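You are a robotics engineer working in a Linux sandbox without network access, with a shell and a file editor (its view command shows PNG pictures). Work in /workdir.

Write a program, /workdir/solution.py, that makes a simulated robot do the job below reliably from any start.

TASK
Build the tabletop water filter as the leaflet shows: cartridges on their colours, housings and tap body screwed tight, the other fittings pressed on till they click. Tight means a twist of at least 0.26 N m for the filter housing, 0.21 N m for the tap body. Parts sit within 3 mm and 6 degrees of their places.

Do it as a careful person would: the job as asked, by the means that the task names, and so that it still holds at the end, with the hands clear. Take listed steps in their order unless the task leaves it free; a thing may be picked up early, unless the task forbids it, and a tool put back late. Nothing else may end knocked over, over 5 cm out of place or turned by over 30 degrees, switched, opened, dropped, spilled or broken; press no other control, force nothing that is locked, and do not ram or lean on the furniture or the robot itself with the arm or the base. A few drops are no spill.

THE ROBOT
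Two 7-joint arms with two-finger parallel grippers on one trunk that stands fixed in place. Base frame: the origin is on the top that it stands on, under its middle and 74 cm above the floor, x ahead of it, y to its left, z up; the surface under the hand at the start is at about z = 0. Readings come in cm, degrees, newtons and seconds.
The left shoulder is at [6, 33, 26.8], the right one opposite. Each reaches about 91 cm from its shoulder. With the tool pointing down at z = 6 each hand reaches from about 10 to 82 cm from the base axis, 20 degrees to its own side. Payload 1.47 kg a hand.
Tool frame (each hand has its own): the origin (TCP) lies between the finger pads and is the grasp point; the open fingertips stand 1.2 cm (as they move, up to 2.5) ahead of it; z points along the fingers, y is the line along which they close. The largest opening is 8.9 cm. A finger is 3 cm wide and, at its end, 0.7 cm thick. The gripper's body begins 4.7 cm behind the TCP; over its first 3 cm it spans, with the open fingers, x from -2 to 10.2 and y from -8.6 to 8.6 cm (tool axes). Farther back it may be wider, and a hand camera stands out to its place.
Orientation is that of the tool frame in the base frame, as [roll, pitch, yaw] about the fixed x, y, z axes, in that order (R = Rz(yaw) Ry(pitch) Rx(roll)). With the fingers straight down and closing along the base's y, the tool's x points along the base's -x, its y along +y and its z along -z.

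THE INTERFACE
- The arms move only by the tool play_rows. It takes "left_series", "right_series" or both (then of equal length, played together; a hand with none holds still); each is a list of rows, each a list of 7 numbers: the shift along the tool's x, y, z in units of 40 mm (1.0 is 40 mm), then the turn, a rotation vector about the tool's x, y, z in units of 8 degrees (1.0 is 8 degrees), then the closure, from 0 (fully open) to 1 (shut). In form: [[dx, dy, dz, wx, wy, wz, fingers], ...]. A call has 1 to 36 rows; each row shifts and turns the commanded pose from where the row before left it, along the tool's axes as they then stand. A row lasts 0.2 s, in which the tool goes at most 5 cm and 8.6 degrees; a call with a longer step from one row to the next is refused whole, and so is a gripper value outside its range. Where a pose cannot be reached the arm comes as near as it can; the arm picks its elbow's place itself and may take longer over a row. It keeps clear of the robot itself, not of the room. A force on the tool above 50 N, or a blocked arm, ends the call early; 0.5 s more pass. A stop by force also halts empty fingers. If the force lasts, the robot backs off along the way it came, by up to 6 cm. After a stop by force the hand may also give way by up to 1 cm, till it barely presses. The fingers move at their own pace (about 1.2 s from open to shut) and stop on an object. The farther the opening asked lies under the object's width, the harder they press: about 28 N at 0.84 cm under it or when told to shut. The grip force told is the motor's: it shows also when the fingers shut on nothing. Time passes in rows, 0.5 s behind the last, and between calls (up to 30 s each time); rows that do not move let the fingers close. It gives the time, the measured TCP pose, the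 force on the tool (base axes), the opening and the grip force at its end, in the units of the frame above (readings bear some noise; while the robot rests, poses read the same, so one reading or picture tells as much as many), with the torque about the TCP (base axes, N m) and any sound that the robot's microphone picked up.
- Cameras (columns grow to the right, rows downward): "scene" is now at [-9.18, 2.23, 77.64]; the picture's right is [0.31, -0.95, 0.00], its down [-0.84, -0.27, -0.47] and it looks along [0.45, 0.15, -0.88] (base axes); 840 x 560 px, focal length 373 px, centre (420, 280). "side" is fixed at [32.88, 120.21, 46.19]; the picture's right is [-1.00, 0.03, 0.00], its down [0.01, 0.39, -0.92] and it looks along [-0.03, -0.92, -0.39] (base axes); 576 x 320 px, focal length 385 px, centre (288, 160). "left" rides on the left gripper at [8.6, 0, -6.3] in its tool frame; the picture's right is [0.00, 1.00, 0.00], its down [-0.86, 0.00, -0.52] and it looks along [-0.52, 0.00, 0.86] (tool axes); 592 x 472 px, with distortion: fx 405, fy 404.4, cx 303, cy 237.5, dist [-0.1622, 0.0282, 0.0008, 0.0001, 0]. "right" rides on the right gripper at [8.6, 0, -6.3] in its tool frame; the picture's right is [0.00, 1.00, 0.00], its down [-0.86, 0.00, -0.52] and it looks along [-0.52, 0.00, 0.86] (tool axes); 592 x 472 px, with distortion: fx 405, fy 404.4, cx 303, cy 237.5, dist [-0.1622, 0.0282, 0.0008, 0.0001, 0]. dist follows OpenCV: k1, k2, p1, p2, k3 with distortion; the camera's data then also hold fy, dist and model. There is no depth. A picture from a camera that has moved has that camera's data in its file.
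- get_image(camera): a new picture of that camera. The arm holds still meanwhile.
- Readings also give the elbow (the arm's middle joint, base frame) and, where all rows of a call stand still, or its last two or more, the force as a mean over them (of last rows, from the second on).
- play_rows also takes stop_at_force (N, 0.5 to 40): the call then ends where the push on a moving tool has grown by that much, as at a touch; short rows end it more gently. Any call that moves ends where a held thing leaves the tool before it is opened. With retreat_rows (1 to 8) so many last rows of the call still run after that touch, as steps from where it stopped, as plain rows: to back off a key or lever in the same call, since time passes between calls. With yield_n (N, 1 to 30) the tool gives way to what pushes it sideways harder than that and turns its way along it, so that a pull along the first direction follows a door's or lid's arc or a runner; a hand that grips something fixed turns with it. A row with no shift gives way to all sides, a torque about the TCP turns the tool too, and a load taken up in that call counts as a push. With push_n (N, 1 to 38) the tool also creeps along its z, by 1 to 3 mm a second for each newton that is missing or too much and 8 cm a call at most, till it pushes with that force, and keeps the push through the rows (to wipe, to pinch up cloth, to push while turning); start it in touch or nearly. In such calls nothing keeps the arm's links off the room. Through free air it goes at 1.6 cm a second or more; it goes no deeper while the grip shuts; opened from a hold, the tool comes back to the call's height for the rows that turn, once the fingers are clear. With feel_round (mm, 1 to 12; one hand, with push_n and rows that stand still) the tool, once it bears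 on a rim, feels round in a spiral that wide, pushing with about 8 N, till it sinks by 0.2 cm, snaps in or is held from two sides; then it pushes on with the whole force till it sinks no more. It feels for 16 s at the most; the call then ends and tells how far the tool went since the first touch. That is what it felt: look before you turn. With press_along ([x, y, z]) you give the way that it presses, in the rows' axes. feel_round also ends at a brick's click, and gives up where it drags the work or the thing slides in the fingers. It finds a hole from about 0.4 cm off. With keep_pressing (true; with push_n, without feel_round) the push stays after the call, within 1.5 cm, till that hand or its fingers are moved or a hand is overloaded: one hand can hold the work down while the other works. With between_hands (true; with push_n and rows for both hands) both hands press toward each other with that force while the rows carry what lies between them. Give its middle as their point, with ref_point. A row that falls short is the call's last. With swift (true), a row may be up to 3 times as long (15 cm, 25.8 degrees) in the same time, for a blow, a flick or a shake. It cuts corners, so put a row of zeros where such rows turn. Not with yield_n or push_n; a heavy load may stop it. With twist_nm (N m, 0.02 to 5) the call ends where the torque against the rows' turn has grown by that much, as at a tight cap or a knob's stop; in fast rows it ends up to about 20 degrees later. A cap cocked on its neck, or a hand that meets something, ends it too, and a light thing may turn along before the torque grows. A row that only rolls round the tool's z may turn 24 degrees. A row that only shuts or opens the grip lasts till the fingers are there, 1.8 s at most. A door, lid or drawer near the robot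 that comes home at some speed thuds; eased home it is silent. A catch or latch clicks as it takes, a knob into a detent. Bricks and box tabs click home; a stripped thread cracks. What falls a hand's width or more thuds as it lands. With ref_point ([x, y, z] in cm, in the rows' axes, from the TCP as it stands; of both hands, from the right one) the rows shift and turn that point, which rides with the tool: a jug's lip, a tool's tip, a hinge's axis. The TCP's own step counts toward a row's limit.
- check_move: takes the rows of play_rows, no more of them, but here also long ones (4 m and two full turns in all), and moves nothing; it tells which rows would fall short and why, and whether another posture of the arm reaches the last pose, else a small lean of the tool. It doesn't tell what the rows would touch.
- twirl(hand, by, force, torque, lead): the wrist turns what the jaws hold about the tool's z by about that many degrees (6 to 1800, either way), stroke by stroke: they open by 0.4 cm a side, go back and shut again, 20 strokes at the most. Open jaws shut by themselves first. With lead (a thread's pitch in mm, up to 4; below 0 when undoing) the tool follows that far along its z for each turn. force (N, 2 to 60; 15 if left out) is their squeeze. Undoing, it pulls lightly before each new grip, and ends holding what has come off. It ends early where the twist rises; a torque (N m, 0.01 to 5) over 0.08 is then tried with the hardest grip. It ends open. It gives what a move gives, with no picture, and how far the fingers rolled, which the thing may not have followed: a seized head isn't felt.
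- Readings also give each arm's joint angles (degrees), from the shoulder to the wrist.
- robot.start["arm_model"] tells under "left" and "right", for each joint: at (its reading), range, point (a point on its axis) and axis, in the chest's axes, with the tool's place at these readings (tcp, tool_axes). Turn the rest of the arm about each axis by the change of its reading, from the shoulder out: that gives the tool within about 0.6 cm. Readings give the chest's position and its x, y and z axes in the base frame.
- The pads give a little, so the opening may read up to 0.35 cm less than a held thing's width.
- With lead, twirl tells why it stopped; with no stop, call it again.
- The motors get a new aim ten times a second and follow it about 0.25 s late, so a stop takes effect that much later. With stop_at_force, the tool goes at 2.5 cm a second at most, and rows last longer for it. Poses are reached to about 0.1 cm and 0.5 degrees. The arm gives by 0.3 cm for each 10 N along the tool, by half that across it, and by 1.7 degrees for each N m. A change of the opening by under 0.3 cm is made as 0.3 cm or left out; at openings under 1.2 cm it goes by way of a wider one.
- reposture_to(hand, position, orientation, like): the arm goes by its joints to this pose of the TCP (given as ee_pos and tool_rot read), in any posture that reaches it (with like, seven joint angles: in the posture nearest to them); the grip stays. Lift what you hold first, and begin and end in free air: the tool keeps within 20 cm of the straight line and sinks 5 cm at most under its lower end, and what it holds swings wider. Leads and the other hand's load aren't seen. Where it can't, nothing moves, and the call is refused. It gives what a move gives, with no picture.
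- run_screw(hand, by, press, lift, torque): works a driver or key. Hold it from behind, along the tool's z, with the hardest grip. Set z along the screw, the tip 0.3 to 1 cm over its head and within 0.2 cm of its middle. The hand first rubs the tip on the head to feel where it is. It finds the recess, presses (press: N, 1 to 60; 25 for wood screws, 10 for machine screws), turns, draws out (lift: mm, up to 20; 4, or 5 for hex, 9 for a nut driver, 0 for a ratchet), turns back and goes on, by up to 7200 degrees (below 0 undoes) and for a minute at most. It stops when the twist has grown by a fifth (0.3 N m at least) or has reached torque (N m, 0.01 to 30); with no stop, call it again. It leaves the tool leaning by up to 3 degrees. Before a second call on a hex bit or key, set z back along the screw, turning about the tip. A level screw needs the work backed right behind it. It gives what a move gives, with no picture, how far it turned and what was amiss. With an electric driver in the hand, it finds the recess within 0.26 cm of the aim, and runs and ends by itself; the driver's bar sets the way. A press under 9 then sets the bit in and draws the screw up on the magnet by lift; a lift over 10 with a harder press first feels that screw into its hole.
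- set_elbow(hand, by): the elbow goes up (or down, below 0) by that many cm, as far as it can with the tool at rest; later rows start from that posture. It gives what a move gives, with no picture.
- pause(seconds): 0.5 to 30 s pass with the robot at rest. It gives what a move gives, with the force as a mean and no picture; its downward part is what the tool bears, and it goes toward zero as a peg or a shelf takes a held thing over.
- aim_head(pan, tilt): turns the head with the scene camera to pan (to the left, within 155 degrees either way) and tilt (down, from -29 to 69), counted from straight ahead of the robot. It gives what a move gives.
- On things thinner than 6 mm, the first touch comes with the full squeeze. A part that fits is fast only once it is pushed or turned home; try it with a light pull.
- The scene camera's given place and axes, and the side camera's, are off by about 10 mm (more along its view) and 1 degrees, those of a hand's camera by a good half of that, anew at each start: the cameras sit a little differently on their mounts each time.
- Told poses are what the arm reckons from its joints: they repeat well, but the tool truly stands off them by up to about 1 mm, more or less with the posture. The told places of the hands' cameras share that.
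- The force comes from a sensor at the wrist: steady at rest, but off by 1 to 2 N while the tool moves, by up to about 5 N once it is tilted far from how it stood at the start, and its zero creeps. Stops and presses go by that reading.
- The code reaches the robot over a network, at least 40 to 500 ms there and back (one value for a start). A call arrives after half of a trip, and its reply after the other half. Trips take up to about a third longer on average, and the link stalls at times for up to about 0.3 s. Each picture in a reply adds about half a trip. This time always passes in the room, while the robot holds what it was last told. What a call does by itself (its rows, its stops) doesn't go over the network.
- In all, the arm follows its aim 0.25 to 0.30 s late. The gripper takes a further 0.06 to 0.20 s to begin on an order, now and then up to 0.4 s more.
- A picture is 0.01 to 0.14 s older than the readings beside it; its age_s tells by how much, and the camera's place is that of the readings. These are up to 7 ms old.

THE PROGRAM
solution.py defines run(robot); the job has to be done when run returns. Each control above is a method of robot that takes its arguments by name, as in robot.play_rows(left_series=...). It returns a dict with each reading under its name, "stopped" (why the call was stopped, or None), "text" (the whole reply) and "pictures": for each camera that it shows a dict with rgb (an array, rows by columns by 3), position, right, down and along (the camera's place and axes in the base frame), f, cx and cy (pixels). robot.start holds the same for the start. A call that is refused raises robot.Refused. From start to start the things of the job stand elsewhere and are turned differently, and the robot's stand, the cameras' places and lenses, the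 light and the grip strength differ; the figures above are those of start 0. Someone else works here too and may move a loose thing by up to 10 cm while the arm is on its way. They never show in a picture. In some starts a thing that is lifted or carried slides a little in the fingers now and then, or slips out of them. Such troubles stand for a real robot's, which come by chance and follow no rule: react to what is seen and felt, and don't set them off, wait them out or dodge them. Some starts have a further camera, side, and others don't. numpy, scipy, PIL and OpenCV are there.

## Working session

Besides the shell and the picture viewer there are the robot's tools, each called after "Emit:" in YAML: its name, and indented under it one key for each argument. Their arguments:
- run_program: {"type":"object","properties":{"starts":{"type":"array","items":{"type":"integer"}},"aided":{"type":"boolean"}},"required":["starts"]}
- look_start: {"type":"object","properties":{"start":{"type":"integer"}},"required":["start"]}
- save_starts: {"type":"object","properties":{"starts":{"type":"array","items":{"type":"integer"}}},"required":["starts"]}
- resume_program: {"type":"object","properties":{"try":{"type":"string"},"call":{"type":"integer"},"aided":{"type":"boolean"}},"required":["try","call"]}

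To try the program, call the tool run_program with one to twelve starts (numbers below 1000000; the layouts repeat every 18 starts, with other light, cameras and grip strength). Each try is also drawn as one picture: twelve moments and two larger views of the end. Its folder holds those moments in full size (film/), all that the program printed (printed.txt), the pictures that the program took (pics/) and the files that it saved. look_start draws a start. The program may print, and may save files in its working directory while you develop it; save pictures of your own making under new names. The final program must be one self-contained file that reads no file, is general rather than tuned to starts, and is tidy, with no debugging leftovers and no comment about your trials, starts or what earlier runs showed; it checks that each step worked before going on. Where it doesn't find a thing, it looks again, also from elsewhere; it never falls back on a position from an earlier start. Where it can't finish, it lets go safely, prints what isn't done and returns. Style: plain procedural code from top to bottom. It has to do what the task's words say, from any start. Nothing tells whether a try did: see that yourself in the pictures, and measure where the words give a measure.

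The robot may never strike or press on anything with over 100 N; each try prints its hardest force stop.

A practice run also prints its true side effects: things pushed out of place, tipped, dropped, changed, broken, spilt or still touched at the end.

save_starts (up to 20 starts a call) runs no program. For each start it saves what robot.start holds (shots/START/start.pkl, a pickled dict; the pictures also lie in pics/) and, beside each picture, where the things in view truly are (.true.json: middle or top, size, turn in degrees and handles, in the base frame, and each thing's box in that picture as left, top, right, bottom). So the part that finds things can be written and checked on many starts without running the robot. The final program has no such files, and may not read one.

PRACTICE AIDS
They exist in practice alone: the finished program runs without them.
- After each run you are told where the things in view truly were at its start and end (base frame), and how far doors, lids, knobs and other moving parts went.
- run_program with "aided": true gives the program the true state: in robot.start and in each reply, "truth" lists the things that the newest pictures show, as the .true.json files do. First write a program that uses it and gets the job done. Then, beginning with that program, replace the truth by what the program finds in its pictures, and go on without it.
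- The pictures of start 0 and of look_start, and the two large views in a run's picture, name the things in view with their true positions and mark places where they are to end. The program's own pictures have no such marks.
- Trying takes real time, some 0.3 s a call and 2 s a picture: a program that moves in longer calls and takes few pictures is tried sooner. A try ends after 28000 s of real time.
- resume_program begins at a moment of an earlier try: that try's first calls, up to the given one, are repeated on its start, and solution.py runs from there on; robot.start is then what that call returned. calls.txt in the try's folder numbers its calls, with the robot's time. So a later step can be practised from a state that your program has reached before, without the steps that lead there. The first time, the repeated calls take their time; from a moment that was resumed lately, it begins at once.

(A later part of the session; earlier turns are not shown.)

```bash
cd /workdir; sed -n 1011,1480p solution.py
```

```text
    "gauge": ("yellow", (0, 0, 0.8), 0.5, LYING + [(58, 0), (180, 0)]),
    "red elbow": ("red", (0, 0, 1), 0.7, [(180, 0)]),
    "orange elbow": ("orange", (0, 0, 1), 0.7, [(180, 0)]),
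}
GROUNDS = {"ring": 1.0, "tap washer": 1.0, "base": 0.0}  # first guesses of the height at which things rest
FLAT = {"base", "ring tray", "peg tray"}  # other things stand on these
ROUND = {"housing", "green cartridge", "yellow cartridge", "black cartridge", "mineral cartridge", "ring",
         "flow knob", "gauge", "tap washer", "tap body"}


def upright(pose):
    return pose[2, 2] > 0.9


def share_map(view, colour):
    """The chance of a colour all over the picture, at half its size."""
    if "shares" not in view:
        small = cv2.resize(view["image"], (WIDTH // 2, HEIGHT // 2), interpolation=cv2.INTER_AREA)
        small = np.minimum(small / S[view["hand"]]["white"], 255).astype(int) // 4
        codes, where = np.unique(small @ (4096, 64, 1), return_inverse=True)
        table = colour_shares(np.stack([codes // 4096, codes // 64 % 64, codes % 64], axis=1) * 4 + 2)
        view["shares"] = (table * 255).astype(np.uint8), where.reshape(small.shape[:2]).astype(np.uint16)
    table, where = view["shares"]
    return table[where, list(COLOURS).index(colour)] / np.float32(255)


def hiders(view, kind, pose, things):
    """Those of the things that are nearer to the camera than this one."""
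    eye = camera(view)[:3, 3]
    distance = np.linalg.norm(middle(SHAPES[kind], pose) - eye)
    return [(SHAPES[thing["kind"]], thing["pose"]) for thing in things if thing["kind"] not in FLAT
            and (kind in FLAT or np.linalg.norm(middle(SHAPES[thing["kind"]], thing["pose"]) - eye) < distance)]


def edge_maps(view, low, high):
    """For a window of the picture: the strength of its edges in eight directions."""
    window = view["image"][low[1]:high[1], low[0]:high[0]].astype(np.float32)
    dx, dy = (cv2.Sobel(window, -1, *order, scale=0.25) for order in ((1, 0), (0, 1)))
    xx, xy, yy = ((a * b).sum(axis=2) for a, b in ((dx, dx), (dx, dy), (dy, dy)))
    sharp = (xx + yy) / ((window.mean(axis=2) + 30) * 0.16) ** 2
    strength = sharp / (1 + sharp)
    return np.array([cv2.dilate(strength * ((c * c * xx + 2 * c * s * xy + s * s * yy) / (xx + yy + 1e-3)) ** 6, None)
                     for c, s, _ in map(heading, np.arange(8) * 22.5)], np.float32)


def slide(view, mask, form, poses, reach):
    """Slides each pose's outline over the picture by up to reach pixels; returns the best score and pose of each."""
    outlines = []
    for pose in poses:
        points, normals, colours = outline(view, form, before(view, pose), 110)
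        outlines.append((project(view, before(view, pose), points), normals, colours))
    every = np.vstack([spots for spots, _, _ in outlines])
    if len(every) < 20:
        return []
    low, high = (every.min(axis=0) - reach - 6).astype(int), (every.max(axis=0) + reach + 7).astype(int)
    inner_low, inner_high = np.maximum(low, 0), np.minimum(high, (WIDTH, HEIGHT))
    window = np.s_[inner_low[1]:inner_high[1], inner_low[0]:inner_high[0]]
    border = [(inner_low[k] - low[k], high[k] - inner_high[k]) for k in (1, 0)]
    strengths = np.pad(edge_maps(view, inner_low, inner_high) * mask[window], [(0, 0)] + border)
    shown = np.pad(mask[window], border).ravel()
    names = [colour for colour in set(form["colours"]) if colour in COLOURS]
    shares = np.array([np.pad(cv2.resize(share_map(view, colour), (WIDTH, HEIGHT))[window], border) for colour in names]
                      + [np.full(strengths.shape[1:], 0.4, np.float32)]).ravel()
    stride, size, wide = max(2, int(reach / 14)), shown.size, strengths.shape[2]
    moves = np.stack(np.meshgrid(*[np.arange(-int(reach), int(reach) + 1, stride)] * 2), axis=-1).reshape(-1, 2)
    results = []
    for pose, (spots, normals, colours) in zip(poses, outlines):
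        on, inside = ((np.round(spots - low - k * normals).astype(int) @ (1, wide))[:, None] + moves @ (1, wide) for k in (0, 2))
        direction = np.round(np.arctan2(normals[:, 1], normals[:, 0]) * 8 / np.pi).astype(int) % 8
        layer = np.array([names.index(colour) if colour in names else len(names) for colour in colours], int)
        suits = np.minimum(0.15 + 1.5 * shares[inside + size * layer[:, None]], 1)
        scores = (strengths.ravel()[on + size * direction[:, None]] * suits).sum(axis=0) / (
            0.7 * shown[on].sum(axis=0) + 0.3 * len(spots) + 5)
        centre = middle(form, pose)
        pixel = project(view, before(view, pose), form["middle"]) + moves[scores.argmax()]
        results.append((scores.max(), shift(*(on_level(view, pixel[None], centre[2])[0] - centre)) @ pose))
    return results


def settle(kind, pose, views, others, reaches=(6, 3, 2), rise=0.5, lean=0.3):
    """Fits a resting thing to all views that show it; returns its pose, the fit's quality and its spread."""
    form = SHAPES[kind]
    sights = [(view, open_part(view, hiders(view, kind, pose, others))) for view in views if in_sight(view, form, pose)]
    return refine(sights, form, pose, shift(*middle(form, pose)), [1, 1, rise, lean, lean, 10], reaches)


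def best_variant(kind, pose, views, others, reaches=(6, 3, 2), rise=0.5, lean=0.3):
    """Fits a thing, also in those poses that are easily mistaken for this one; returns the best quality and pose."""
    variants, centre = [pose], shift(*middle(SHAPES[kind], pose))
    if kind == "drip grid" or kind in ROUND and not upright(pose):
        variants.append(centre @ turn(UP, 180) @ inverse(centre) @ pose)
    if kind.endswith("elbow") and not upright(pose):
        variants += [pose @ turn(UP, roll) for roll in (-25, 25)]
    if kind == "drip grid":
        variants += [variant @ shift(slot, 0, 0) for variant in variants for slot in (-0.68, 0.68)]
    fits = [settle(kind, variant, views, others, reaches, rise, lean) for variant in variants]
    pose, quality, _ = max(fits, key=lambda fit: fit[1] * (1.03 if fit is fits[0] else 1))
    return quality, pose


def patches(colour, size, view, mask):
    """Where the picture shows patches of a colour of about that size: (strength, pixel) pairs."""
    blur = size * view["focal"] / 2 / (camera(view)[2, 3] * 1.1)
    share = cv2.GaussianBlur(share_map(view, colour) * mask[::2, ::2], (0, 0), blur)
    span = 2 * int(blur) + 3
    rows, columns = np.nonzero((share >= cv2.dilate(share, np.ones((span, span), np.uint8))) & (share > 0.025))
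    return [(share[row, column], np.array([column, row]) * 2.0) for row, column in zip(rows, columns)]


def search(kind, looks, views, others, count=1, deck=False):
    """Looks for things of a kind that are not among the others, with deck also on the base: (quality, pose) pairs."""
    form, (colour, key, size, rests) = SHAPES[kind], looks
    known = [(SHAPES["marks" if deck and thing["kind"] == "base" else thing["kind"]], thing["pose"])
             for thing in others if thing["kind"] not in TRAYS]
    leads = []
    for view in views:
        for strength, pixel in patches(colour, size, view, open_part(view, known)):
            if any(on_ground(S["table"], on_level(view, pixel[None], height)[0]) for height in (1, key[2])):
                leads.append((strength / (1 + np.linalg.norm(pixel - (WIDTH / 2, HEIGHT / 2)) / 600), view, pixel))
    found, heights = [], height_map(others)
    for _, view, pixel in sorted(leads, key=lambda lead: -lead[0])[:14 * count * (1 + deck)]:
        sure = [{"kind": kind, "pose": pose} for quality, pose in found if quality > 0.55]
        if len(sure) >= count:
            break
        if not pick(open_part(view, [(form, thing["pose"]) for thing in sure], False), pixel):
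            continue
        results = []
        for (tilt, spin), ground in product(rests, [GROUNDS.get(kind, 0.25), DECK][:1 + deck]):
            step = 360 if kind in ROUND and tilt % 180 == 0 else 6 if kind == "base" else 12
            poses = [placed(0, 0, ground, yaw) @ resting(kind, tilt, spin) for yaw in range(0, 360, step)]
            spot = on_level(view, pixel[None], carry(poses[0], np.array(key))[2])[0]
            if ground < DECK or DECK in supports(kind, spot):
                poses = [shift(*(spot - carry(pose, np.array(key)))) @ pose for pose in poses]
                reach = (1.2 + 1.2 * size) * view["focal"] / np.linalg.norm(spot - camera(view)[:3, 3])
                mask = open_part(view, hiders(view, kind, poses[0], others + sure))
                results += sorted(slide(view, mask, form, poses, reach), key=lambda result: -result[0])[:2]
        for score, pose in sorted(results, key=lambda result: -result[0])[:3]:
            if score > 0.22:
                pose = settle(kind, pose, [view], others + sure, (5, 3), 0.01)[0]
                quality, pose = best_variant(kind, pose, views, others + sure, lean=6 if deck else 0.3)
                if on_ground(S["table"], middle(form, pose)):
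                    sunk = np.mean(heights[cells(carry(pose, form["points"]))] > lowest(kind, pose) + 1)
                    found.append((quality * (0.7 if deck and sunk > 0.2 else 1), pose))
        found = best_apart(form, found)
    return found[:count + deck]


def tumbled(kind, pose, views, others):
    """The quality and pose of a thing that may lean on something in any way, about where the given pose puts it."""
    form, centre, starts = SHAPES[kind], middle(SHAPES[kind], pose), []
    poses = [placed(*centre[:2], supports(kind, centre)[0], yaw) @ resting(kind, tilt, spin)
             for tilt in range(18, 170 if kind in FALLEN or kind in ("tap body", "spout") else 91, 18)
             for yaw in np.arange(0, 360, 20 / np.sin(np.radians(tilt)))
             for spin in range(0, 360, 360 if kind in ROUND else 30)]
    sights = [(view, open_part(view, hiders(view, kind, pose, others)), view["focal"] / middle(form, before(view, pose))[2])
              for view in views if in_sight(view, form, pose)]
    sights.sort(key=lambda sight: -sight[2] * pick(sight[1], project(sight[0], before(sight[0], pose), form["points"])).mean() ** 2)
    for view, mask, scale in sights[:2]:
        starts += sorted(slide(view, mask, form, poses, 1.3 * scale), key=lambda result: -result[0])[:7]
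    fits = [settle(kind, start, views, others, (10, 6, 4, 2, 2), 0.5, 8) for _, start in starts]
    pose, quality, _ = max(fits, key=lambda fit: fit[1], default=(pose, 0, None))
    return quality / 1.1, pose


def best_apart(form, found):
    """The finds from best to worst, without those that overlap a better one."""
    kept = []
    for quality, pose in sorted(found, key=lambda find: -find[0]):
        if all(np.linalg.norm(middle(form, pose) - middle(form, other)) > 4.5 for _, other in kept):
            kept.append((quality, pose))
    return kept


# ---------------------------------------------------------------- the room

GROUND = np.stack([*np.meshgrid(*(MAP_CORNER[k] + CELL * (np.arange(0, MAP_SHAPE[k], 2) + 1) for k in (0, 1)), indexing="ij"),
                   np.zeros((MAP_SHAPE[0] // 2, MAP_SHAPE[1] // 2))], axis=-1)  # the table's plane, every half cm
TRAYS = ("ring tray", "peg tray")
FEET = ((0, 0), (6, 33), (6, -33))


def ground_share(views, colour):
    """For each spot of GROUND: the chance that one of the views shows this colour there."""
    share = np.zeros(GROUND.shape[:2], np.float32)
    for view in views:
        seen = before(view, np.eye(4))
        pixels = project(view, seen, GROUND)
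        shown = pick(open_part(view), pixels) & (carry(seen, GROUND)[..., 2] > 5)
        share = np.maximum(share, shown * pick(share_map(view, colour), pixels / 2))
    return share


def best_match(values, inside, around, allowed):
    """The spot of GROUND, and its score, where values are high within one pattern and low within the other."""
    score = cv2.filter2D(values, -1, (inside / inside.sum() - around / around.sum()).astype(np.float32))
    score[~allowed] = -1
    return score.max(), GROUND[np.unravel_index(score.argmax(), score.shape)]


def learn_room(views, base):
    """Finds the table, the leaflet and the trays."""
    wood, grey = ground_share(views, "wood"), ground_share(views, "tray")
    x, y = GROUND[..., 0], GROUND[..., 1]
    _, labels, stats, _ = cv2.connectedComponentsWithStats(
        cv2.morphologyEx((wood > 0.7).astype(np.uint8), cv2.MORPH_OPEN, np.ones((5, 5), np.uint8)))
    top = labels == 1 + stats[1:, cv2.CC_STAT_AREA].argmax()
    rows, columns = np.flatnonzero(top.sum(axis=1) > 100), np.flatnonzero(top.sum(axis=0) > 40)
    near, far, right, left = x[rows[0], 0], x[rows[-1], 0], y[0, columns[0]], y[0, columns[-1]]
    beyond = np.max([near - x, x - far, right - y, y - left], axis=0)
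    table = beyond < 0

    u, v = np.meshgrid(np.arange(-25, 25.1, 0.5), np.arange(-25, 25.1, 0.5), indexing="ij")
    foot = (u > 0) & (u < 16) & (np.abs(v) < 21)
    _, (front, centre, _) = best_match(1 - wood, foot, (u > -2) & (u < 16) & (np.abs(v) < 23) & ~foot, table & (x > 40))
    leaflet = (x > front - 0.3) & (np.abs(y - centre) < 21.4)
    heights = np.where(leaflet, np.clip(0.6 + 1.45 * (x - front), 0, 29), 0)
    heights[(y > left + 10) | (y < right - 10)] = 15
    heights[x > max(far, front + 19) + 2] = 200
    feet = np.min([np.hypot(x - a, y - b) for a, b in FEET], axis=0) < 6.5
    heights[feet] = 1.5
    S["furniture"] = cv2.resize(heights.astype(np.float32), MAP_SHAPE[::-1], interpolation=cv2.INTER_NEAREST)
    S["table"], S["bare"] = (beyond < 3) & ~leaflet & ~feet, top & table

    for kind, side in zip(TRAYS, (1, -1)):
        finds = []
        for yaw in range(-20, 21, 4):
            (cos, sin, _), allowed = heading(yaw), table & (side * (y - base[1, 3]) > 15)
            size = np.maximum(np.abs(cos * u + sin * v), np.abs(cos * v - sin * u))
            score, spot = best_match(grey - wood, size < 12.6, (size > 12.7) & (size < 14.5), allowed)
            finds.append((score, placed(*spot, yaw - 90)))
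        pose = settle(kind, max(finds, key=lambda find: find[0])[1], views, [], (12, 8, 4, 2), 0.01, 0.01)[0]
        S["things"].append({"kind": kind, "pose": pose})


def on_ground(mask, point):
    row, column = cells(point)
    return mask[row // 2, column // 2]


def stamp(heights, form, pose):
    """Raises the height map to hold a thing."""
    points = carry(pose, form["points"])
    spots = ((points[:, 1::-1] - MAP_CORNER[::-1]) / CELL - 0.5)
    low = np.clip(spots.min(axis=0).astype(int) - 1, 0, None)
    window = heights[low[1]:int(spots[:, 1].max()) + 3, low[0]:int(spots[:, 0].max()) + 3]
    layers = []
    for first, last in form["spans"]:
        z = points[first:last, 2]
        levels = np.linspace(z.min(), z.max(), 2 if upright(pose) else 9)
        layers += [(top, spots[first:last][z >= bottom] - low) for bottom, top in zip(levels, levels[1:])]
    patch = np.zeros(window.shape, np.float32)
    for top, corners in sorted(layers, key=lambda layer: layer[0]):
        cv2.fillConvexPoly(patch, cv2.convexHull(np.round(corners * 16).astype(np.int32)), float(top), shift=4)
    np.maximum(window, patch, out=window)


def height_map(things):
    heights = S["furniture"].copy()
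    for thing in things:
        stamp(heights, SHAPES[thing["kind"]], thing["pose"])
    return heights


def map_room(things):
    """The height map of the room with these things in it, as it is and with wider and wider margins."""
    heights = height_map(things)
    wide = widened(heights, 2)
    return {"exact": heights, "tight": widened(heights, 0.25), "near": widened(heights, 0.5),
            "roomy": widened(heights, 1.0), "wide": wide, "widest": widened(wide, 3)}


def others_than(thing):
    return [other for other in S["things"] if other is not thing]


def supports(kind, point):
    """The heights at which a thing may rest above a point."""
    heights = [0.0]
    for thing in S["things"]:
        x, y, _ = np.abs(carry(inverse(thing["pose"]), point))
        if thing["kind"] in TRAYS and max(x, y) < 12.6:
            heights = [0.5, 1.2] if kind in ("ring", "tap washer") else [0.5]
        if thing["kind"] == "base" and x < 16.5 and y < 7.5:
            return [DECK]
    return heights


def at_rest(kind, pose):
    """A fitted pose made level, and set down on what is under it, where it is nearly so."""
    centre = middle(SHAPES[kind], pose)
    if abs(pose[2, 2]) > np.cos(np.radians(4)):
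        level = turn(UP, bearing(pose[:3, 0])) @ turn((1, 0, 0), 0 if upright(pose) else 180)
    elif abs(pose[2, 2]) < 0.07 and kind in ROUND:
        level = turn(UP, bearing(pose[:3, 2])) @ turn((0, 1, 0), 90)
    else:
        level = pose
    pose = shift(*(centre - middle(SHAPES[kind], level))) @ level
    sink = min((lowest(kind, pose) - height for height in supports(kind, centre)), key=abs)
    return raised(pose, -sink) if abs(sink) < 0.45 else pose


# ---------------------------------------------------------------- planning a move
# A way is a dict: hand, width of the hold, gap a side and slant on the way in, grasp (the tool's pose in the thing's
# frame), goal (the thing's pose where it is let go) and final (whether that is its place in the filter).

ALL_ROUND = range(0, 360, 10)
CARTRIDGE = [((0,), (0, 0), 3.8, (6.4, 7.4), (5.5, 7.0, 4.0, 8.3, 2.4, 0.9))]
ELBOW = [((90, 270), (0, 0), 1.8, (1.0, 1.8), (1.5, 2.0)), ((0, 180), (0, -0.5), 2.8, (1.0,), (1.9, 2.3))]
HOLDS = {  # yaws of the tool, middle and width of the hold, heights of the fingertips from above and from the side
    "ring": [((0, 180), (0, 2.4), 0.8, (0.1, 0.18), ())],
    "yellow cartridge": CARTRIDGE, "black cartridge": CARTRIDGE, "green cartridge": CARTRIDGE,
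    "housing": [((0,), (0, 0), 5.6, (7.0, 8.0), (6.0, 7.5, 4.5, 8.8, 2.5, 1.0))],
    "drip well": [((0, 180), (0, 0), 5.6, (0.7,), ()), ((90, 270), (0, 0), 6.6, (0.7,), ())],
    "tap washer": [((0,), (0, 0), 3.8, (0.1, 0.2), ())],
    "mineral cartridge": [((0,), (0, 0), 3.2, (5.2, 6.2), (4.5, 6.0, 3.0, 7.2, 1.0))],
    "drip grid": [(range(0, 360, 15), (2.06, 0), 1.28, (1.62,), ())],
    "tap body": [((0,), (0, 0), 2.8, (2.9, 3.5), (2.5, 3.3, 1.0))],
    "flow knob": [((0,), (0, 0), 2.8, (0.6, 1.1), (1.0,))],
    "gauge": [((0,), (0, 0), 4.0, (1.7, 2.2), (2.5, 2.0))],
    "orange elbow": ELBOW, "red elbow": ELBOW,
    "spout": [((0, 180), (0.7, 0), 1.2, (6.0,), ()), ((90, 270), (0, 0), 1.2, (), (4.0, 5.0))],
}
SCREWED = {"housing": 0.26, "tap body": 0.21}  # the least twist, in N m
DROPPED = {"ring": 1.7, "tap washer": 0.65}  # how far above its place the fingertips have to stay
ENTRY = {"ring": 0, "yellow cartridge": 2.35, "black cartridge": 2.35, "green cartridge": 2.35, "housing": 0.9,
         "drip well": 0.5, "tap washer": 1.0, "drip grid": 1.45, "tap body": 0.95, "mineral cartridge": 1.3, "flow knob": 1.3,
         "gauge": 1.3, "orange elbow": 1.3, "red elbow": 1.3, "spout": 1.3}  # how far above its seat a thing may meet it
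FROM_ABOVE, FROM_ASIDE = (0, 15, -15, 30, -30), (45, -45, 60, -60, 70, -70, 35, -35)  # tilts of the tool off a thing's axis
FROM_BELOW = (90, -90, 110, -110, 120, -120, 135, -135, 145, -145)
EMPTY = dict.fromkeys(("tight", "near", "roomy"), np.zeros(MAP_SHAPE, np.float32))


def grasps(kind, tilts):
    """The ways to hold a thing with the tool tilted off its axis; a camera lowered or behind an arch sees less well."""
    found = []
    for yaws, centre, width, tips, sides in HOLDS[kind]:
        for tilt in tilts + (10, -10) * (kind == "tap washer"):
            sin, cos = abs(np.sin(np.radians(tilt))), abs(np.cos(np.radians(tilt)))
            if kind == "tap washer" and tilt:  # of so thin a thing, a tilted pad holds only what its corner gets
                places = [(abs(tilt) / 3 + 65 * (1.4 - past) * sin, past, 0.1 + 1.5 * sin)
                          for past in (0.95, 0.45, 0) if (1.4 - past) * sin < 0.25]
            elif abs(tilt) <= 30:
                places = [(rank + max(tilt / 5, -tilt / 2.5), 0.75 * (tilt != 0), tip + 1.5 * sin) for rank, tip in enumerate(tips)]
            else:
                dips = (0.6, 0.45) if kind not in ROUND else (min(width / 2 - 0.35, 2.0), 0.8)
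                places = [(rank + 3 * shallow, dip - 1.5 * cos, height)
                          for rank, height in enumerate(sides) for shallow, dip in enumerate(dips)]
            for cost, past, height in places:
                pose = pointing_down((np.sign(tilt) * past, 0, height), 0, tilt) @ shift(0, 0, -fingertip(width))
                found += [{"cost": cost + 6 * ((kind, yaw) == ("spout", 0)), "width": width, "tips": height,
                           "poor": cost > 13.5, "grasp": placed(*centre, 0, yaw) @ pose} for yaw in yaws]
    return found


def end_grasps(kind):
    """The ways to hold a short thing that lies on its side between its two ends."""
    length = SHAPES[kind]["points"][:, 2].max()
    across = shift(0, 0, length / 2) @ turn((1, 0, 0), 90)
    return [{"cost": 3 * aside ** 2 + 10 * (0.55 - dip) ** 2 - 1.5, "width": length,
             "grasp": turn(UP, spin) @ across @ turn(UP, flip) @ shift(aside, 0, dip - fingertip(length))}
            for spin, flip in product((0,) if kind in ROUND else ALL_ROUND, (0, 180))
            for dip, aside in product((0.55, 0.2, -0.1), (0, 0.5, -0.5, 1, -1, 1.3, -1.3)) if length < 7]


def bend_grasps(kind):
    """The ways to hold a spout that lies on its side by its bend."""
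    return [{"cost": 3, "width": 1.6, "grasp": shift(3.35, 0, 7) @ turn((0, 1, 0), angle) @ shift(0, 0, 3.13)
             @ turn((1, 0, 0), side) @ turn(UP, flip) @ shift(0, 0, 0.4 - fingertip(1.6))}
            for angle, side, flip in product(range(-60, 61, 30), (90, -90), (0, 180)) if kind == "spout"]


def askew_grasps(kind):
    """The ways to hold an elbow with the edges of the pads, which may then be turned a little off its nose."""
    return [{"cost": 0, "width": 1.8, "tips": tip,
             "grasp": turn(UP, 90 + angle) @ pointing_down((1.05, 0, tip), flip) @ shift(0, 0, -fingertip(1.8))}
            for angle, flip, tip in product((20, -20), (0, 180), (1.0, 1.8)) if kind.endswith("elbow")]


def touches(kind):
    """The ways to set the shut fingertips on a point of a thing, given by tilt, roll and where along the tips it is."""
    leans = [(tilt, 0, 1.5 * np.sign(tilt)) for tilt in FROM_ABOVE + (45, 55)] + [(0, 0, 0.8), (0, 0, -0.8), (0, 28, 0), (0, -28, 0)]
    return [{"cost": abs(tilt) / 2 + abs(roll) / 2 + 2 * abs(along), "width": 0,
             "grasp": pointing_down((0, 0, 0), yaw, tilt) @ turn((1, 0, 0), roll) @ shift(along, -0.7 * np.sign(roll), -fingertip(0))}
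            for tilt, roll, along in leans for yaw in ((0,) if kind in ROUND else ALL_ROUND)]


def spins(kind):
    return ALL_ROUND if kind in ROUND else (0,)


def crowding(pose, width, gap, room, own):
    """A cost for how close the gripper comes to things as it opens by gap a side; None where it would touch one."""
    if lean(pose) > 76 or abs(pose[2, 1]) > 0.55:
        return None
    fingers, rest = (carry(pose, np.vstack(pair)) for pair in zip(gripper_points(width), gripper_points(width + 2 * gap)))
    closest, close = (room["exact"], room["tight"]) if 0 < gap < 0.28 else (room["tight"], room["near"])
    if headroom(closest, fingers) < 0.07 or min(headroom(close, rest), headroom(own, rest)) < 0.3:
        return None
    return 2.0 * sum((headroom(room["near"], fingers) < 0, headroom(room["roomy"], fingers) < 0,
                      headroom(room["roomy"], rest) < 1))


def own_map(kind, pose):
    heights = np.zeros(MAP_SHAPE, np.float32)
    stamp(heights, SHAPES[kind], pose)
    return widened(heights, 0.5)


def parked_robot(hand):
    """Balls round the mast and the other arm at its park."""
    return np.vstack([MAST, standing_balls(OTHER[hand], S[OTHER[hand]]["parked"])])


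def reaches(hand, pose, width, room):
    """Whether the arm can hold the tool at the pose, clear of the robot and the room."""
    return is_clear(hand, posture(hand, pose), hand_points(width), parked_robot(hand), room)


def strain(hand, pose):
    """A cost for the wrist being very far from the shoulder or very near, for leaning, and for a wound-up roll."""
    *_, lean_x, lean_y, yaw = polar(hand, pose)
    reach = np.linalg.norm((pose[:3, 3] - 24 * pose[:3, 2] - S[hand]["points"][1])[:2])
    return (max(reach - 62, 0) / 3 + max(27 - reach, 0) / 1.5 + reach / 40
            + (yaw / 110) ** 2 + max(lean_y, 0) / 25 + abs(lean_x) / 30 + lean(pose) ** 2 / 1200)


def way_in(way, at, room, own):
    """The slant along which the hand can come to its grip: from straight above, or else along the tool; or None."""
    hand, width, gap = way["hand"], way["width"], way["gap"]
    if not reaches(hand, at, width + 2 * gap, room):
        return None
    for slant in (UP, at[:3, 2] / at[2, 2])[:1 + (14 < lean(at) < 56)]:
        if (all(reaches(hand, raised(at, up, slant), width + 2 * gap, room) for up in (5, 2.5))
                and all(crowding(raised(at, up, slant), width, gap, room, own) is not None for up in (0.7, 1.5, 2.5, 4))):
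            return slant
    return None


def is_among(hand, at, places):
    """Whether the hand's tool pose is about one of the (hand, pose) places."""
    return any(hand == whose and np.linalg.norm(at[:3, 3] - other[:3, 3]) < 1.2
               and np.linalg.norm(turn_vector(inverse(at) @ other)) < 22 for whose, other in places)


def ways_to_take(kind, pose, holds, room, banned, own=None):
    """The ways in which a hand can take a thing with one of the holds, spun where it is round; the best first."""
    if time.process_time() > S["deadline"]:
        return
    own, ways, tried = own_map(kind, pose) if own is None else own, [], list(banned)
    bold = S["margin"] in MARGINS[2:]  # only then will a poor hold or the narrowest gap do
    for hold in (hold for hold in holds if bold or not hold.get("poor")):
        for spin in spins(kind):
            grasp = turn(UP, spin) @ hold["grasp"]
            at = pose @ grasp
            for rank, gap in enumerate((0.8, 0.5, 0.3, 0.25)[:3 + bold] if hold["width"] else (0,)):
                cost = crowding(at, hold["width"], gap, room, own)
                if cost is not None:
                    cost += hold["cost"] + 2 * rank + 8 * abs(at[2, 1])
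                    ways += [{**hold, "hand": hand, "gap": gap, "spin": spin, "grasp": grasp,
                              "cost": cost + strain(hand, at) + 1.5 * (hand != S["busy"])}
                             for hand in ([hold["hand"]] if "hand" in hold else HANDS)]
                    break
    for way in sorted(ways, key=lambda way: way["cost"]):
        at = pose @ way["grasp"]
        way["slant"] = None if is_among(way["hand"], at, tried) else way_in(way, at, room, own)
        if way["slant"] is not None:
            tried.append((way["hand"], at))
            yield way
```

```bash
cd /workdir; sed -n 1481,1930p solution.py
```

```text
def release_pose(kind, goal, way):
    """Where a thing is let go: above the goal if the fingertips need that to stay clear."""
    tips = carry(goal @ way["grasp"], gripper_points(way["width"])[0])[:, 2].min()
    floor = lowest(kind, goal) + (DROPPED.get(kind, 0.12) if way["final"] else 0.12)
    return raised(goal, max(floor - tips, 0))


def ways_to_put(kind, goal, way, yaws, room):
    """The way, with each of the goal's yaws in which its hand can leave the thing there; the best first."""
    own, options = own_map(kind, goal), []
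    stroke = 30 if way["final"] and kind in SCREWED else 0
    for yaw in yaws:
        pose = placed(*goal[:3, 3], yaw) @ shift(*-goal[:3, 3]) @ goal
        release = release_pose(kind, pose, way)
        costs = [crowding(release @ turn(UP, part) @ way["grasp"], way["width"], 0.3, room, own)
                 for part in range(-stroke, stroke + 1, 10)]
        if None not in costs:
            options.append((np.mean(costs) + strain(way["hand"], release @ way["grasp"]), yaw, pose, release))
    for cost, _, pose, release in sorted(options, key=lambda option: option[:2]):
        if all(reaches(way["hand"], release @ turn(UP, part) @ way["grasp"], way["width"], room) for part in {-stroke, stroke}):
            yield {**way, "goal": pose, "cost": way["cost"] + cost}


def endings(kind, pose, goal, room, banned):
    """The holds, each with its hand, with which a thing can be put in its place. A lying spout cannot be stood up."""
    ends, tilts = [], (0,) if kind in SCREWED else FROM_ASIDE if kind == "spout" and not upright(pose) else FROM_ABOVE
    for holds in (grasps(kind, tilts), askew_grasps(kind)):
        for hold, hand in product(holds, HANDS):
            ways = (way for way in ways_to_put(kind, goal, {**hold, "hand": hand, "final": True}, spins(kind), room)
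                    if not is_among(hand, way["goal"] @ way["grasp"], banned))
            ends += islice((way for way in islice(ways, 4) if brings(kind, park_pose(hand), S[hand]["parked"], way, room)), 1)
        if ends:
            break
    return ends


def free_spots(radius, hands, near, room):
    """Places with that much room on the bare table or in a tray, which the hands reach well; the best first."""
    heights = room["exact"][::2, ::2]
    on_table, in_tray = (cv2.distanceTransform(level.astype(np.uint8), cv2.DIST_L2, 5)[::3, ::3] / 2
                         for level in (S["bare"] & (heights < 0.1), S["table"] & (np.abs(heights - 0.5) < 0.05)))
    free, spots = on_table + in_tray, GROUND[::3, ::3] + (in_tray > 0)[..., None] * 0.5 * UP
    cost = (np.linalg.norm(spots - near, axis=2) / 15 + np.maximum(radius + 6 - free, 0)
            + np.maximum(np.abs(spots[..., 0] - 32) - 14, 0) / 2)
    for hand in HANDS:
        distance = np.linalg.norm((spots - S[hand]["points"][1])[..., :2], axis=2)
        cost += (1 if hand in hands else 0.2) * (np.maximum(distance - 56, 0) ** 2 / 25 + np.maximum(28 - distance, 0) / 2)
    cost[free < radius + 1.5] = np.inf
    while cost.min() < 30:
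        spot = spots[np.unravel_index(cost.argmin(), cost.shape)]
        above = [(hand, pointing_down(spot + 10 * UP, bearing(spot - S[hand]["points"][1]))) for hand in set(hands)]
        good = all(reaches(hand, pose, 4, room) for hand, pose in above)
        cost[np.linalg.norm(spots - spot, axis=2) < (8 if good else 4)] = np.inf
        if good:
            yield spot


def ways_aside(kind, rest, way, taker, near, room):
    """The way, with goals at free spots where the thing rests in the given pose for the taker's hand."""
    radius = np.linalg.norm(carry(rest, SHAPES[kind]["points"])[:, :2], axis=1).max()
    for spot in islice(free_spots(radius, (way["hand"], taker), near, room), 5):
        yield from islice(ways_to_put(kind, shift(*spot) @ rest, {**way, "final": False}, range(0, 360, 40), room), 4)


def ways_to_room(points, heights):
    """Shifts, of up to 6 cm past nothing else, that take a thing's points away from all that is tall; the best first."""
    table = cv2.resize(np.float32(S["table"]), MAP_SHAPE[::-1])
    crowd = cv2.GaussianBlur(np.maximum(np.minimum(heights, 12), 12 - 12 * table), (0, 0), 3.5 / CELL)
    centre = points.mean(axis=0)
    inner = 0.85 * points + 0.15 * centre
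    inner = inner[inner[:, 2] - heights[cells(inner)] > -0.2]

    def is_free(step):
        beneath_it = heights[cells(centre + step * (1 + 0.8 / np.linalg.norm(step)))]
        return headroom(heights, inner + step) > -0.2 and beneath_it > heights[cells(centre)] - 1

    shifts = [step for angle in range(0, 360, 10) for step in takewhile(is_free, np.outer(np.arange(0.5, 6.1, 0.5), heading(angle)))]
    while shifts:
        best = min(shifts, key=lambda step: crowd[cells(centre + step)])
        shifts = [step for step in shifts if np.linalg.norm(step - best) > 1.2]
        yield best


def hover_pose(kind, pose, way):
    """The tool's pose for a close look at a thing before it is gripped: with the fingertips clear above it."""
    top = carry(pose, SHAPES[kind]["points"])[:, 2].max()
    tips = carry(pose @ way["grasp"], gripper_points(way["width"])[0])[:, 2].min()
    return raised(pose @ way["grasp"], max(top + 1.5 - tips, 3.5), way["slant"])


def hover_height(kind, way):
    """How far above its goal a thing is held for a look at both."""
    return 2.5 if not way["final"] else 11 if kind == "housing" else ENTRY[kind] + 2.2


def brings(kind, start, angles, way, room):
    """Whether the arm finds a way from the start, with the thing in its hand, to the hover over the goal."""
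    load = hand_points(way["width"], carry(inverse(way["grasp"]), SHAPES[kind]["points"][::3]))
    end = raised(release_pose(kind, way["goal"], way) @ way["grasp"], hover_height(kind, way))
    return route(way["hand"], start, angles, end, load, room, parked_robot(way["hand"])) is not None


def route_from_park(hand, goal, width, room):
    return route(hand, park_pose(hand), S[hand]["parked"], goal, hand_points(width), room, parked_robot(hand))


def has_route(kind, pose, way, room):
    """Whether the arm finds a way from its park to the thing, and with the thing to the goal."""
    hand, at = way["hand"], pose @ way["grasp"]
    there = route_from_park(hand, hover_pose(kind, pose, way), way["width"] + 2 * way["gap"], room)
    return there and brings(kind, at, solve(hand, there[-1], at, 12), way, room)


@lru_cache(maxsize=None)
def resting_holds(kind, tilts, lying):
    """A thing's rests, lying or standing, and the holds with which it can be left so on the table."""
    rests, holds, kept = [np.eye(4)], grasps(kind, tilts), []
    if lying:
        sides = [side for side in (LYING if kind in ROUND else LOOKS[kind][3]) if side[0]]
        rests = [resting(kind, *side) @ turn(UP, spin) for side in sides for spin in spins(kind)]
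        holds += end_grasps(kind) + bend_grasps(kind)
    owns = [own_map(kind, rest) for rest in rests]
    for hold in holds if rests else []:
        at, own = min(((rest @ hold["grasp"], own) for rest, own in zip(rests, owns)), key=lambda pair: lean(pair[0]))
        if crowding(raised(at, 0.1), hold["width"], 0.3, EMPTY, own) is not None:
            kept.append({**hold, "cost": hold["cost"] + lean(at) ** 2 / 1200})
    return rests, kept


def next_move(kind, pose, ends, room, banned, depth):
    """A move after which depth more take the thing to its place with one of the endings; or None."""
    if depth == 0:
        ways = ({**way, "goal": way["goal"] @ turn(UP, -way["spin"])}
                for way in islice(ways_to_take(kind, pose, ends if upright(pose) or kind == "spout" else [], room, banned), 8))
        return next((way for way in ways if has_route(kind, pose, way, room)), None)
    choices, near = [], (middle(SHAPES[kind], pose) + ends[0]["goal"][:3, 3]) / 2 * (1, 1, 0)
    if not upright(pose) and (depth > 1 or kind == "spout"):
        choices.append(resting_holds(kind, FROM_ASIDE + FROM_BELOW, True))
    if kind != "spout":
        choices.append(resting_holds(kind, FROM_ABOVE * int(pose[2, 2] > 0.3) + FROM_ASIDE * (not upright(pose)), False))
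    for rests, holds in choices:
        for way in islice(ways_to_take(kind, pose, holds, room, banned), 8):
            taker = min(ends, key=lambda end: end["cost"] - 2 * (end["hand"] == way["hand"]))["hand"]
            moves = ways_aside(kind, min(rests, key=lambda rest: lean(rest @ way["grasp"])), way, taker, near, room)
            for move in islice((move for move in moves if next_move(kind, move["goal"], ends, room, [], depth - 1)), 2):
                if has_route(kind, pose, move, room):
                    return move
    return None


def plan(thing, goal, banned, depths=(0, 1, 2)):
    """A thing's next move: to its place if a hand can do that, or else to a free spot to be gripped anew; or None."""
    kind, room = thing["kind"], map_room(others_than(thing))
    ends = {}
    for margin, depth, around in product(MARGINS, depths, PARKS):
        choose_park(around)
        S["margin"], S["deadline"] = margin, time.process_time() + 10 + 15 * depth
        if (margin, around) not in ends:
            ends[margin, around] = endings(kind, thing["pose"], goal, room, banned)
        way = ends[margin, around] and next_move(kind, thing["pose"], ends[margin, around], room, banned, depth)
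        if way:
            return way
    return None


def way_to_touch(kind, points, room):
    """A way to set the shut fingertips on one of these points of a thing, with the tool's pose as its aim; or None."""
    S["deadline"] = np.inf
    for S["margin"], around, point in product(MARGINS, PARKS, points):
        choose_park(around)
        for way in islice(ways_to_take(kind, shift(*point), touches(kind), room, [], EMPTY["near"]), 8):
            aim = shift(*point) @ way["grasp"]
            if route_from_park(way["hand"], raised(aim, 2.5, way["slant"]), opening(way["hand"]), room):
                return {**way, "aim": aim}
    return None


def way_to_drag(thing):
    """A way to touch a thing's top from which the fingers can make a step toward room for a grip; or None."""
    kind, pose, others = thing["kind"], thing["pose"], others_than(thing)
    points, room = carry(pose, SHAPES[kind]["points"]), map_room(others)
    top = points[points[:, 2] > points[:, 2].max() - 0.35]
    _, holds = resting_holds(kind, FROM_ABOVE if upright(pose) else FROM_ASIDE + FROM_BELOW, not upright(pose))
    S["margin"], S["deadline"] = MARGINS[2], np.inf
    steps = sorted(islice(ways_to_room(points, room["exact"]), 14),
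                   key=lambda step: next(ways_to_take(kind, shift(*step) @ pose, holds, room, []), {"cost": 99})["cost"] // 12)
    for step in steps[:8]:
        swept = map_room([{**other, "pose": shift(*-part * step) @ other["pose"]}
                          for other in others for part in np.linspace(0, 1, 7)])
        rim = [top[(top @ heading(bearing(step) + angle)).argmax()] for angle in (0, 40, -40, 80, -80, 130, -130, 180)]
        spots = [top.mean(axis=0)] + [0.3 * top.mean(axis=0) + 0.7 * spot for spot in rim]
        way = way_to_touch(kind, [(*spot[:2], points[:, 2].max()) for spot in spots], swept)
        if way:
            return {**way, "step": step}
    return None


# ---------------------------------------------------------------- taking stock

COUNTS = {kind: 3 if kind in ("ring", "housing") else 1 for kind in LOOKS if kind != "base"}
FAIR, GOOD = 0.36, 0.47  # the least quality of a fit that counts as a find, and that ends a search early


def lookout(hand, around, distance=40, height=40, tilt=18):
    return from_polar(hand, [SIDE[hand] * around, distance, height, 0, 0, 0]) @ turn((0, 1, 0), tilt)


def lookouts():
    """Two rounds of further (hand, pose) places from which the table is seen."""
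    return [[(hand, lookout(hand, around, distance, height, tilt)) for hand in HANDS for around in arounds]
            for arounds, distance, height, tilt in (((-40, 0, 40, 80), 48, 30, 10), ((-70, -20, 20, 60, 120), 32, 28, 0))]


def visit(hand, pose):
    """The picture from a place, in a list that is empty if the hand cannot get there."""
    with suppress(Trouble):
        travel(hand, pose)
        return [look(hand)]
    return []


def look_aside(hand, point):
    """A picture of a point with the tool swung round it, in a list that is empty if there is no room for that."""
    poses = (about(point, angle) @ tool(hand) for angle in (75, -75, 45, -45))
    pose = next((pose for pose in poses if free_way(hand, pose, MARGINS[:2])), None)
    return [] if pose is None else visit(hand, pose)


def views_of(hand):
    return [view for view in S["views"] if view["hand"] == hand]


def spout_on_peg(views):
    """The quality and pose of the spout where it stands on its tray."""
    tray = next(thing for thing in S["things"] if thing["kind"] == "peg tray")
    pose, quality, _ = settle("spout", tray["pose"] @ shift(*PEGS[0], 0.5), views, [], (12, 8, 4, 2), 0.01)
    return 1.2 * quality, pose


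def find_fallen(kind, views, count):
    """Looks for things that may have come to rest anywhere and in any way: (quality, pose) pairs."""
    finds = [spout_on_peg(views)] if kind == "spout" else []
    for table in (LOOKS, FALLEN):
        finds += search(kind, table[kind], views, S["things"], count, True) if kind in table else []
    for _, pose in best_apart(SHAPES[kind], finds)[:count + 1]:
        sure = sum(quality > 0.62 for quality, _ in best_apart(SHAPES[kind], finds))
        if sure < count and headroom(S["room"]["roomy"], carry(pose, SHAPES[kind]["points"])) < -0.3:
            finds.append(tumbled(kind, pose, views, S["things"]))
    return finds


def find_missing(views, fallen, least):
    """Looks in the views for the things whose places are not known; returns the kinds that are still missing."""
    for kind, count in COUNTS.items():
        lacking = count - sum(thing["kind"] == kind for thing in S["things"])
        if lacking:
            finds = (find_fallen(kind, views, lacking) if fallen else [spout_on_peg(views)] if kind == "spout"
                     else search(kind, LOOKS[kind], views, S["things"], lacking))
            S["things"] += [{"kind": kind, "pose": at_rest(kind, pose)}
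                            for quality, pose in best_apart(SHAPES[kind], finds)[:lacking] if quality > least]
    return [kind for kind, count in COUNTS.items() if sum(thing["kind"] == kind for thing in S["things"]) < count]


def survey():
    """Looks over the table, calibrates both hand cameras on the base, and finds the things."""
    x = GROUND[..., 0].astype(np.float32)
    S["table"] = (x > -10) & (x < 75)
    S["furniture"] = cv2.resize(np.where(x > 74, 200, np.clip((x - 45) * 1.45, 0, 29)), MAP_SHAPE[::-1])
    S["room"] = map_room([])
    for hand, around in (("right", 110), ("left", -55), ("left", 0), ("left", 55), ("left", 110),
                         ("right", -55), ("right", 0), ("right", 55)):
        visit(hand, lookout(hand, around))
    for hand in HANDS:
        learn_cast(hand, views_of(hand), GROUND[(np.abs(x - 28) < 22) & (np.abs(GROUND[..., 1]) < 40)], WOOD)
    finds = search("base", LOOKS["base"], S["views"], [])
    for places in lookouts():
        finds = finds or search("base", LOOKS["base"], look_from(places), [])
    if not finds:
        raise Trouble("the filter's base was not found")
    base = placed(*finds[0][1][:2, 3], 0, bearing(finds[0][1][:3, 0]))
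    for hand in ("right", "left"):
        for yaw in (-110, 0, 110):
            visit(hand, pointing_down((*base[:2, 3], 21), bearing(base[:3, 3] - S[hand]["points"][1]) + yaw))
        base = calibrate(hand, views_of(hand), base)
        learn_cast(hand, views_of(hand), carry(base, np.linspace((-15, -2, TOP), (5, -2, TOP), 40)), 1)
        visit(hand, lookout(hand, 50, 50, 40, 8))
        park(hand)
    S["base"] = {"kind": "base", "pose": base}
    S["things"] = [S["base"]]
    learn_room(S["views"], base)
    find_missing(S["views"], False, FAIR)


def look_from(places):
    """Takes a picture from each (hand, pose) that can be reached."""
    views = []
    for hand, pose in places:
        if can_visit(hand, pose):
            make_room(hand)
            S[hand]["grip"] = FULL_OPEN
            views += visit(hand, pose)
    return views


def can_visit(hand, pose):
    S["margin"] = MARGINS[0]
    return route_from_park(hand, pose, FULL_OPEN, S["room"]) is not None


def over(hand, point, yaw):
    """A place from which the hand's camera looks down on a point; yaw counts from the arm's own direction."""
    place = polar(hand, pointing_down(point + 4 * heading(bearing(point - S[hand]["points"][1]) + yaw), 0))
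    return hand, from_polar(hand, [place[0], np.clip(place[1], 30, 62), 22, 0, 0, yaw])


def would_show(pose, spots):
    """How well a hand's camera would show each of the spots from a pose, past all that stands about."""
    eye = pose @ MOUNT
    right, down, depth = carry(inverse(eye), spots).T
    rays = spots[:, None] + np.linspace(0.02, 0.5, 25)[:, None] * (eye[:3, 3] - spots)[:, None]
    framed = (np.abs(right) < 0.6 * depth) & (down > -0.48 * depth) & (down < 0.25 * depth)
    return framed * (headroom(S["room"]["exact"], rays) > 0) * np.minimum(25 / np.maximum(depth, 1), 1) ** 2


def close_places(point):
    """Places from which the ground round a point is seen, each best for what the earlier ones leave hidden."""
    spots = GROUND[::2, ::2][np.linalg.norm((GROUND[::2, ::2] - point)[..., :2], axis=2) < 18]
    spots[:, 2] = S["room"]["exact"][cells(spots)] + 0.4
    weights = np.exp(-np.linalg.norm((spots - point)[:, :2], axis=1) / 3.5) * (spots[:, 2] < DECK + 2)
    centres = [point] + [point + 8 * heading(angle) for angle in range(0, 360, 60)]
    places = [over(*choice) for choice in product(HANDS, centres, range(-150, 151, 50))]
    shown = np.array([would_show(pose, spots) * (1 if hand == S["busy"] else 0.75) for hand, pose in places])
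    while (shown @ weights).max() > 0:
        best = (shown @ weights).argmax()
        if can_visit(*places[best]):
            weights *= 1 - 0.75 * shown[best]
            yield places[best]
        shown[[hand == places[best][0] and np.linalg.norm((pose - places[best][1]) @ MOUNT[:, 3]) < 6 for hand, pose in places]] = 0


def seek(kind, point=None):
    """Looks for a missing thing: round the point where it was last, then all over the table from two heights."""
    S["searches"] += 1
    S["room"], views, rounds = map_room(S["things"]), [], lookouts()
    if point is not None:
        near = close_places(point)
        rounds = [islice(near, 2), islice(near, 2), islice(near, 2)] + rounds
    for places in rounds:
        views += look_from(places)
        if kind not in find_missing(views, True, FAIR if places is rounds[-1] else GOOD):
            return


# ---------------------------------------------------------------- taking a thing

GIVE = np.array([[0.025, 0, 0.016], [0, 0.011, 0], [0.016, 0, 0.05]])  # of the tool in cm per N: outward, across, up


def set_grip(hand, width):
    S[hand]["grip"] = width
    command("play_rows", **{hand + "_series": rows_through(np.eye(4), [np.eye(4)], width)})


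def rise(hand, height):
    play(hand, line(tool(hand), raised(tool(hand), height)))


def lower(hand, aim, newtons, slow=1.0, slant=UP):
    """Goes over the aim and down to it, slowly on the last stretch, till a touch; returns how far it stays above it."""
    height = max(tool(hand)[2, 3] - aim[2, 3], 0)
    over, near = raised(aim, height, slant), raised(aim, min(slow, height), slant)
    play(hand, line(tool(hand), over) + line(over, near, 0.5) + line(near, aim, 0.2), stop_at_force=newtons)
    return tool(hand)[2, 3] - aim[2, 3]


def give(hand, force):
    """The shift that takes this force off a tool that bears on something."""
    outward = turn(UP, bearing(tool(hand)[:3, 3] - S[hand]["points"][1]))[:3, :3]
    return outward @ GIVE @ outward.T @ force


def holds_it(way):
    return max(way["width"] - (0.75 if way["width"] < 1 else 0.45), 0.1) < opening(way["hand"]) < way["width"] + 0.35


def take(thing, way):
    """Looks at a thing from just above it, and grips it."""
    hand, kind, grasp, others = way["hand"], thing["kind"], way["grasp"], others_than(thing)
    make_room(hand)
    S["busy"], S[hand]["grip"] = hand, way["width"] + 2 * way["gap"]
    hover, views = hover_pose(kind, thing["pose"], way), []
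    travel(hand, hover)
    if kind == "spout" and upright(thing["pose"]):  # from the grip its arch is seen edge-on
        views = look_aside(hand, hover[:3, 3])
        travel(hand, hover)
    if abs(opening(hand) - S[hand]["grip"]) > 0.35:
        set_grip(hand, S[hand]["grip"])
    views.append(look(hand))
    level, tipped = (best_variant(kind, thing["pose"], views, others, (20, 10, 5, 3), 0.3, slack) for slack in (0.3, 4))
    quality, pose = tipped if tipped[0] > 1.15 * level[0] else level
    pose = settle(kind, at_rest(kind, pose), views, others, (3, 2), 0.03, 0.3)[0]
    if quality < FAIR - 0.05 * min(S["searches"], 2):
        raise Lost("it is not where it was")
    change, thing["pose"] = inverse(thing["pose"]) @ pose, pose
    S["room"] = map_room(others)
    blocked = all(crowding(raised(pose @ grasp, ease), way["width"], way["gap"] - ease, S["room"], own_map(kind, pose)) is None
                  for ease in (0, 0.15))
    if blocked or np.linalg.norm(change[:3, 3]) > 2 or np.linalg.norm(turn_vector(change)) > 15:
        raise Moved("the %s lies differently" % kind)
    beyond = 0.25 if kind == "ring" else 0
    tare(hand)
    short = lower(hand, raised(pose @ grasp, -beyond), 6, 0.6, way["slant"]) - beyond
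    if short > (0.15 if kind in DROPPED else 0.4):
        raise Trouble("the fingers met something beside the %s" % kind)
    for _ in range(3):
        if felt(hand)[2] > 1.5:
            play(hand, [shift(*give(hand, felt(hand)[:3] - 0.3 * UP)) @ tool(hand)])
    held = inverse(grasp) @ inverse(pose) @ raised(pose, -short, way["slant"])
    set_grip(hand, 0)
    if not holds_it(way):
        raise Trouble("the fingers did not get the %s" % kind)
    hold(hand, kind, held)


def hold(hand, kind, held):
    """Keeps the pose of a thing in the tool's frame."""
    S[hand]["held"], S[hand]["load"] = held, carry(held, SHAPES[kind]["points"][::3])


def find_in_hand(view, kind, way):
    """Finds how the thing sits in the fingers; returns whether it has slid."""
    hand, form, sights = way["hand"], SHAPES[kind], [(view, open_part(view))]
    pads, pose = tool(hand) @ shift(0, 0, fingertip(way["width"]) - 1), tool(hand) @ S[hand]["held"]
    firm, loose = [0.12, 0.05, 0.05, 0.4, 0.6, 2], [0.3, 0.05, 0.3, 0.7, 4, 3]
    if kind == "ring":
        firm, loose = [0.25, 0.25, 0.08, 3, 3, 3], [0.3, 0.25, 0.3, 4, 4, 3]
    best, quality, _ = refine(sights, form, pose, pads, firm, (12, 7, 4, 2, 2))
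    downs = [-UP, pads[:3, 2]][:1 + (lean(pads) > 20)]
    slid = [refine(sights, form, shift(*down * far) @ pads @ turn((0, 1, 0), angle) @ inverse(pads) @ pose, pads, loose, (12, 5))
            for down in downs for far in (0, 0.5, 1, 1.5) for angle in (0, -8, 8, -16, 16)]
    other, other_quality, _ = refine(sights, form, max(slid, key=lambda fit: fit[1])[0], pads, loose, (4, 2, 2))
    lifted = (other @ inverse(pose) @ pads - pads)[2, 3] > 0.3  # things slide down, hardly ever up
    if other_quality > (2 if lifted and kind != "ring" else 1.15) * quality + 0.02:
        best = other
    hold(hand, kind, inverse(tool(hand)) @ best)
    change = inverse(pose) @ best
    return np.linalg.norm(change[:3, 3]) > 0.5 or np.linalg.norm(turn_vector(change)) > 5


def find_base(view, way):
```

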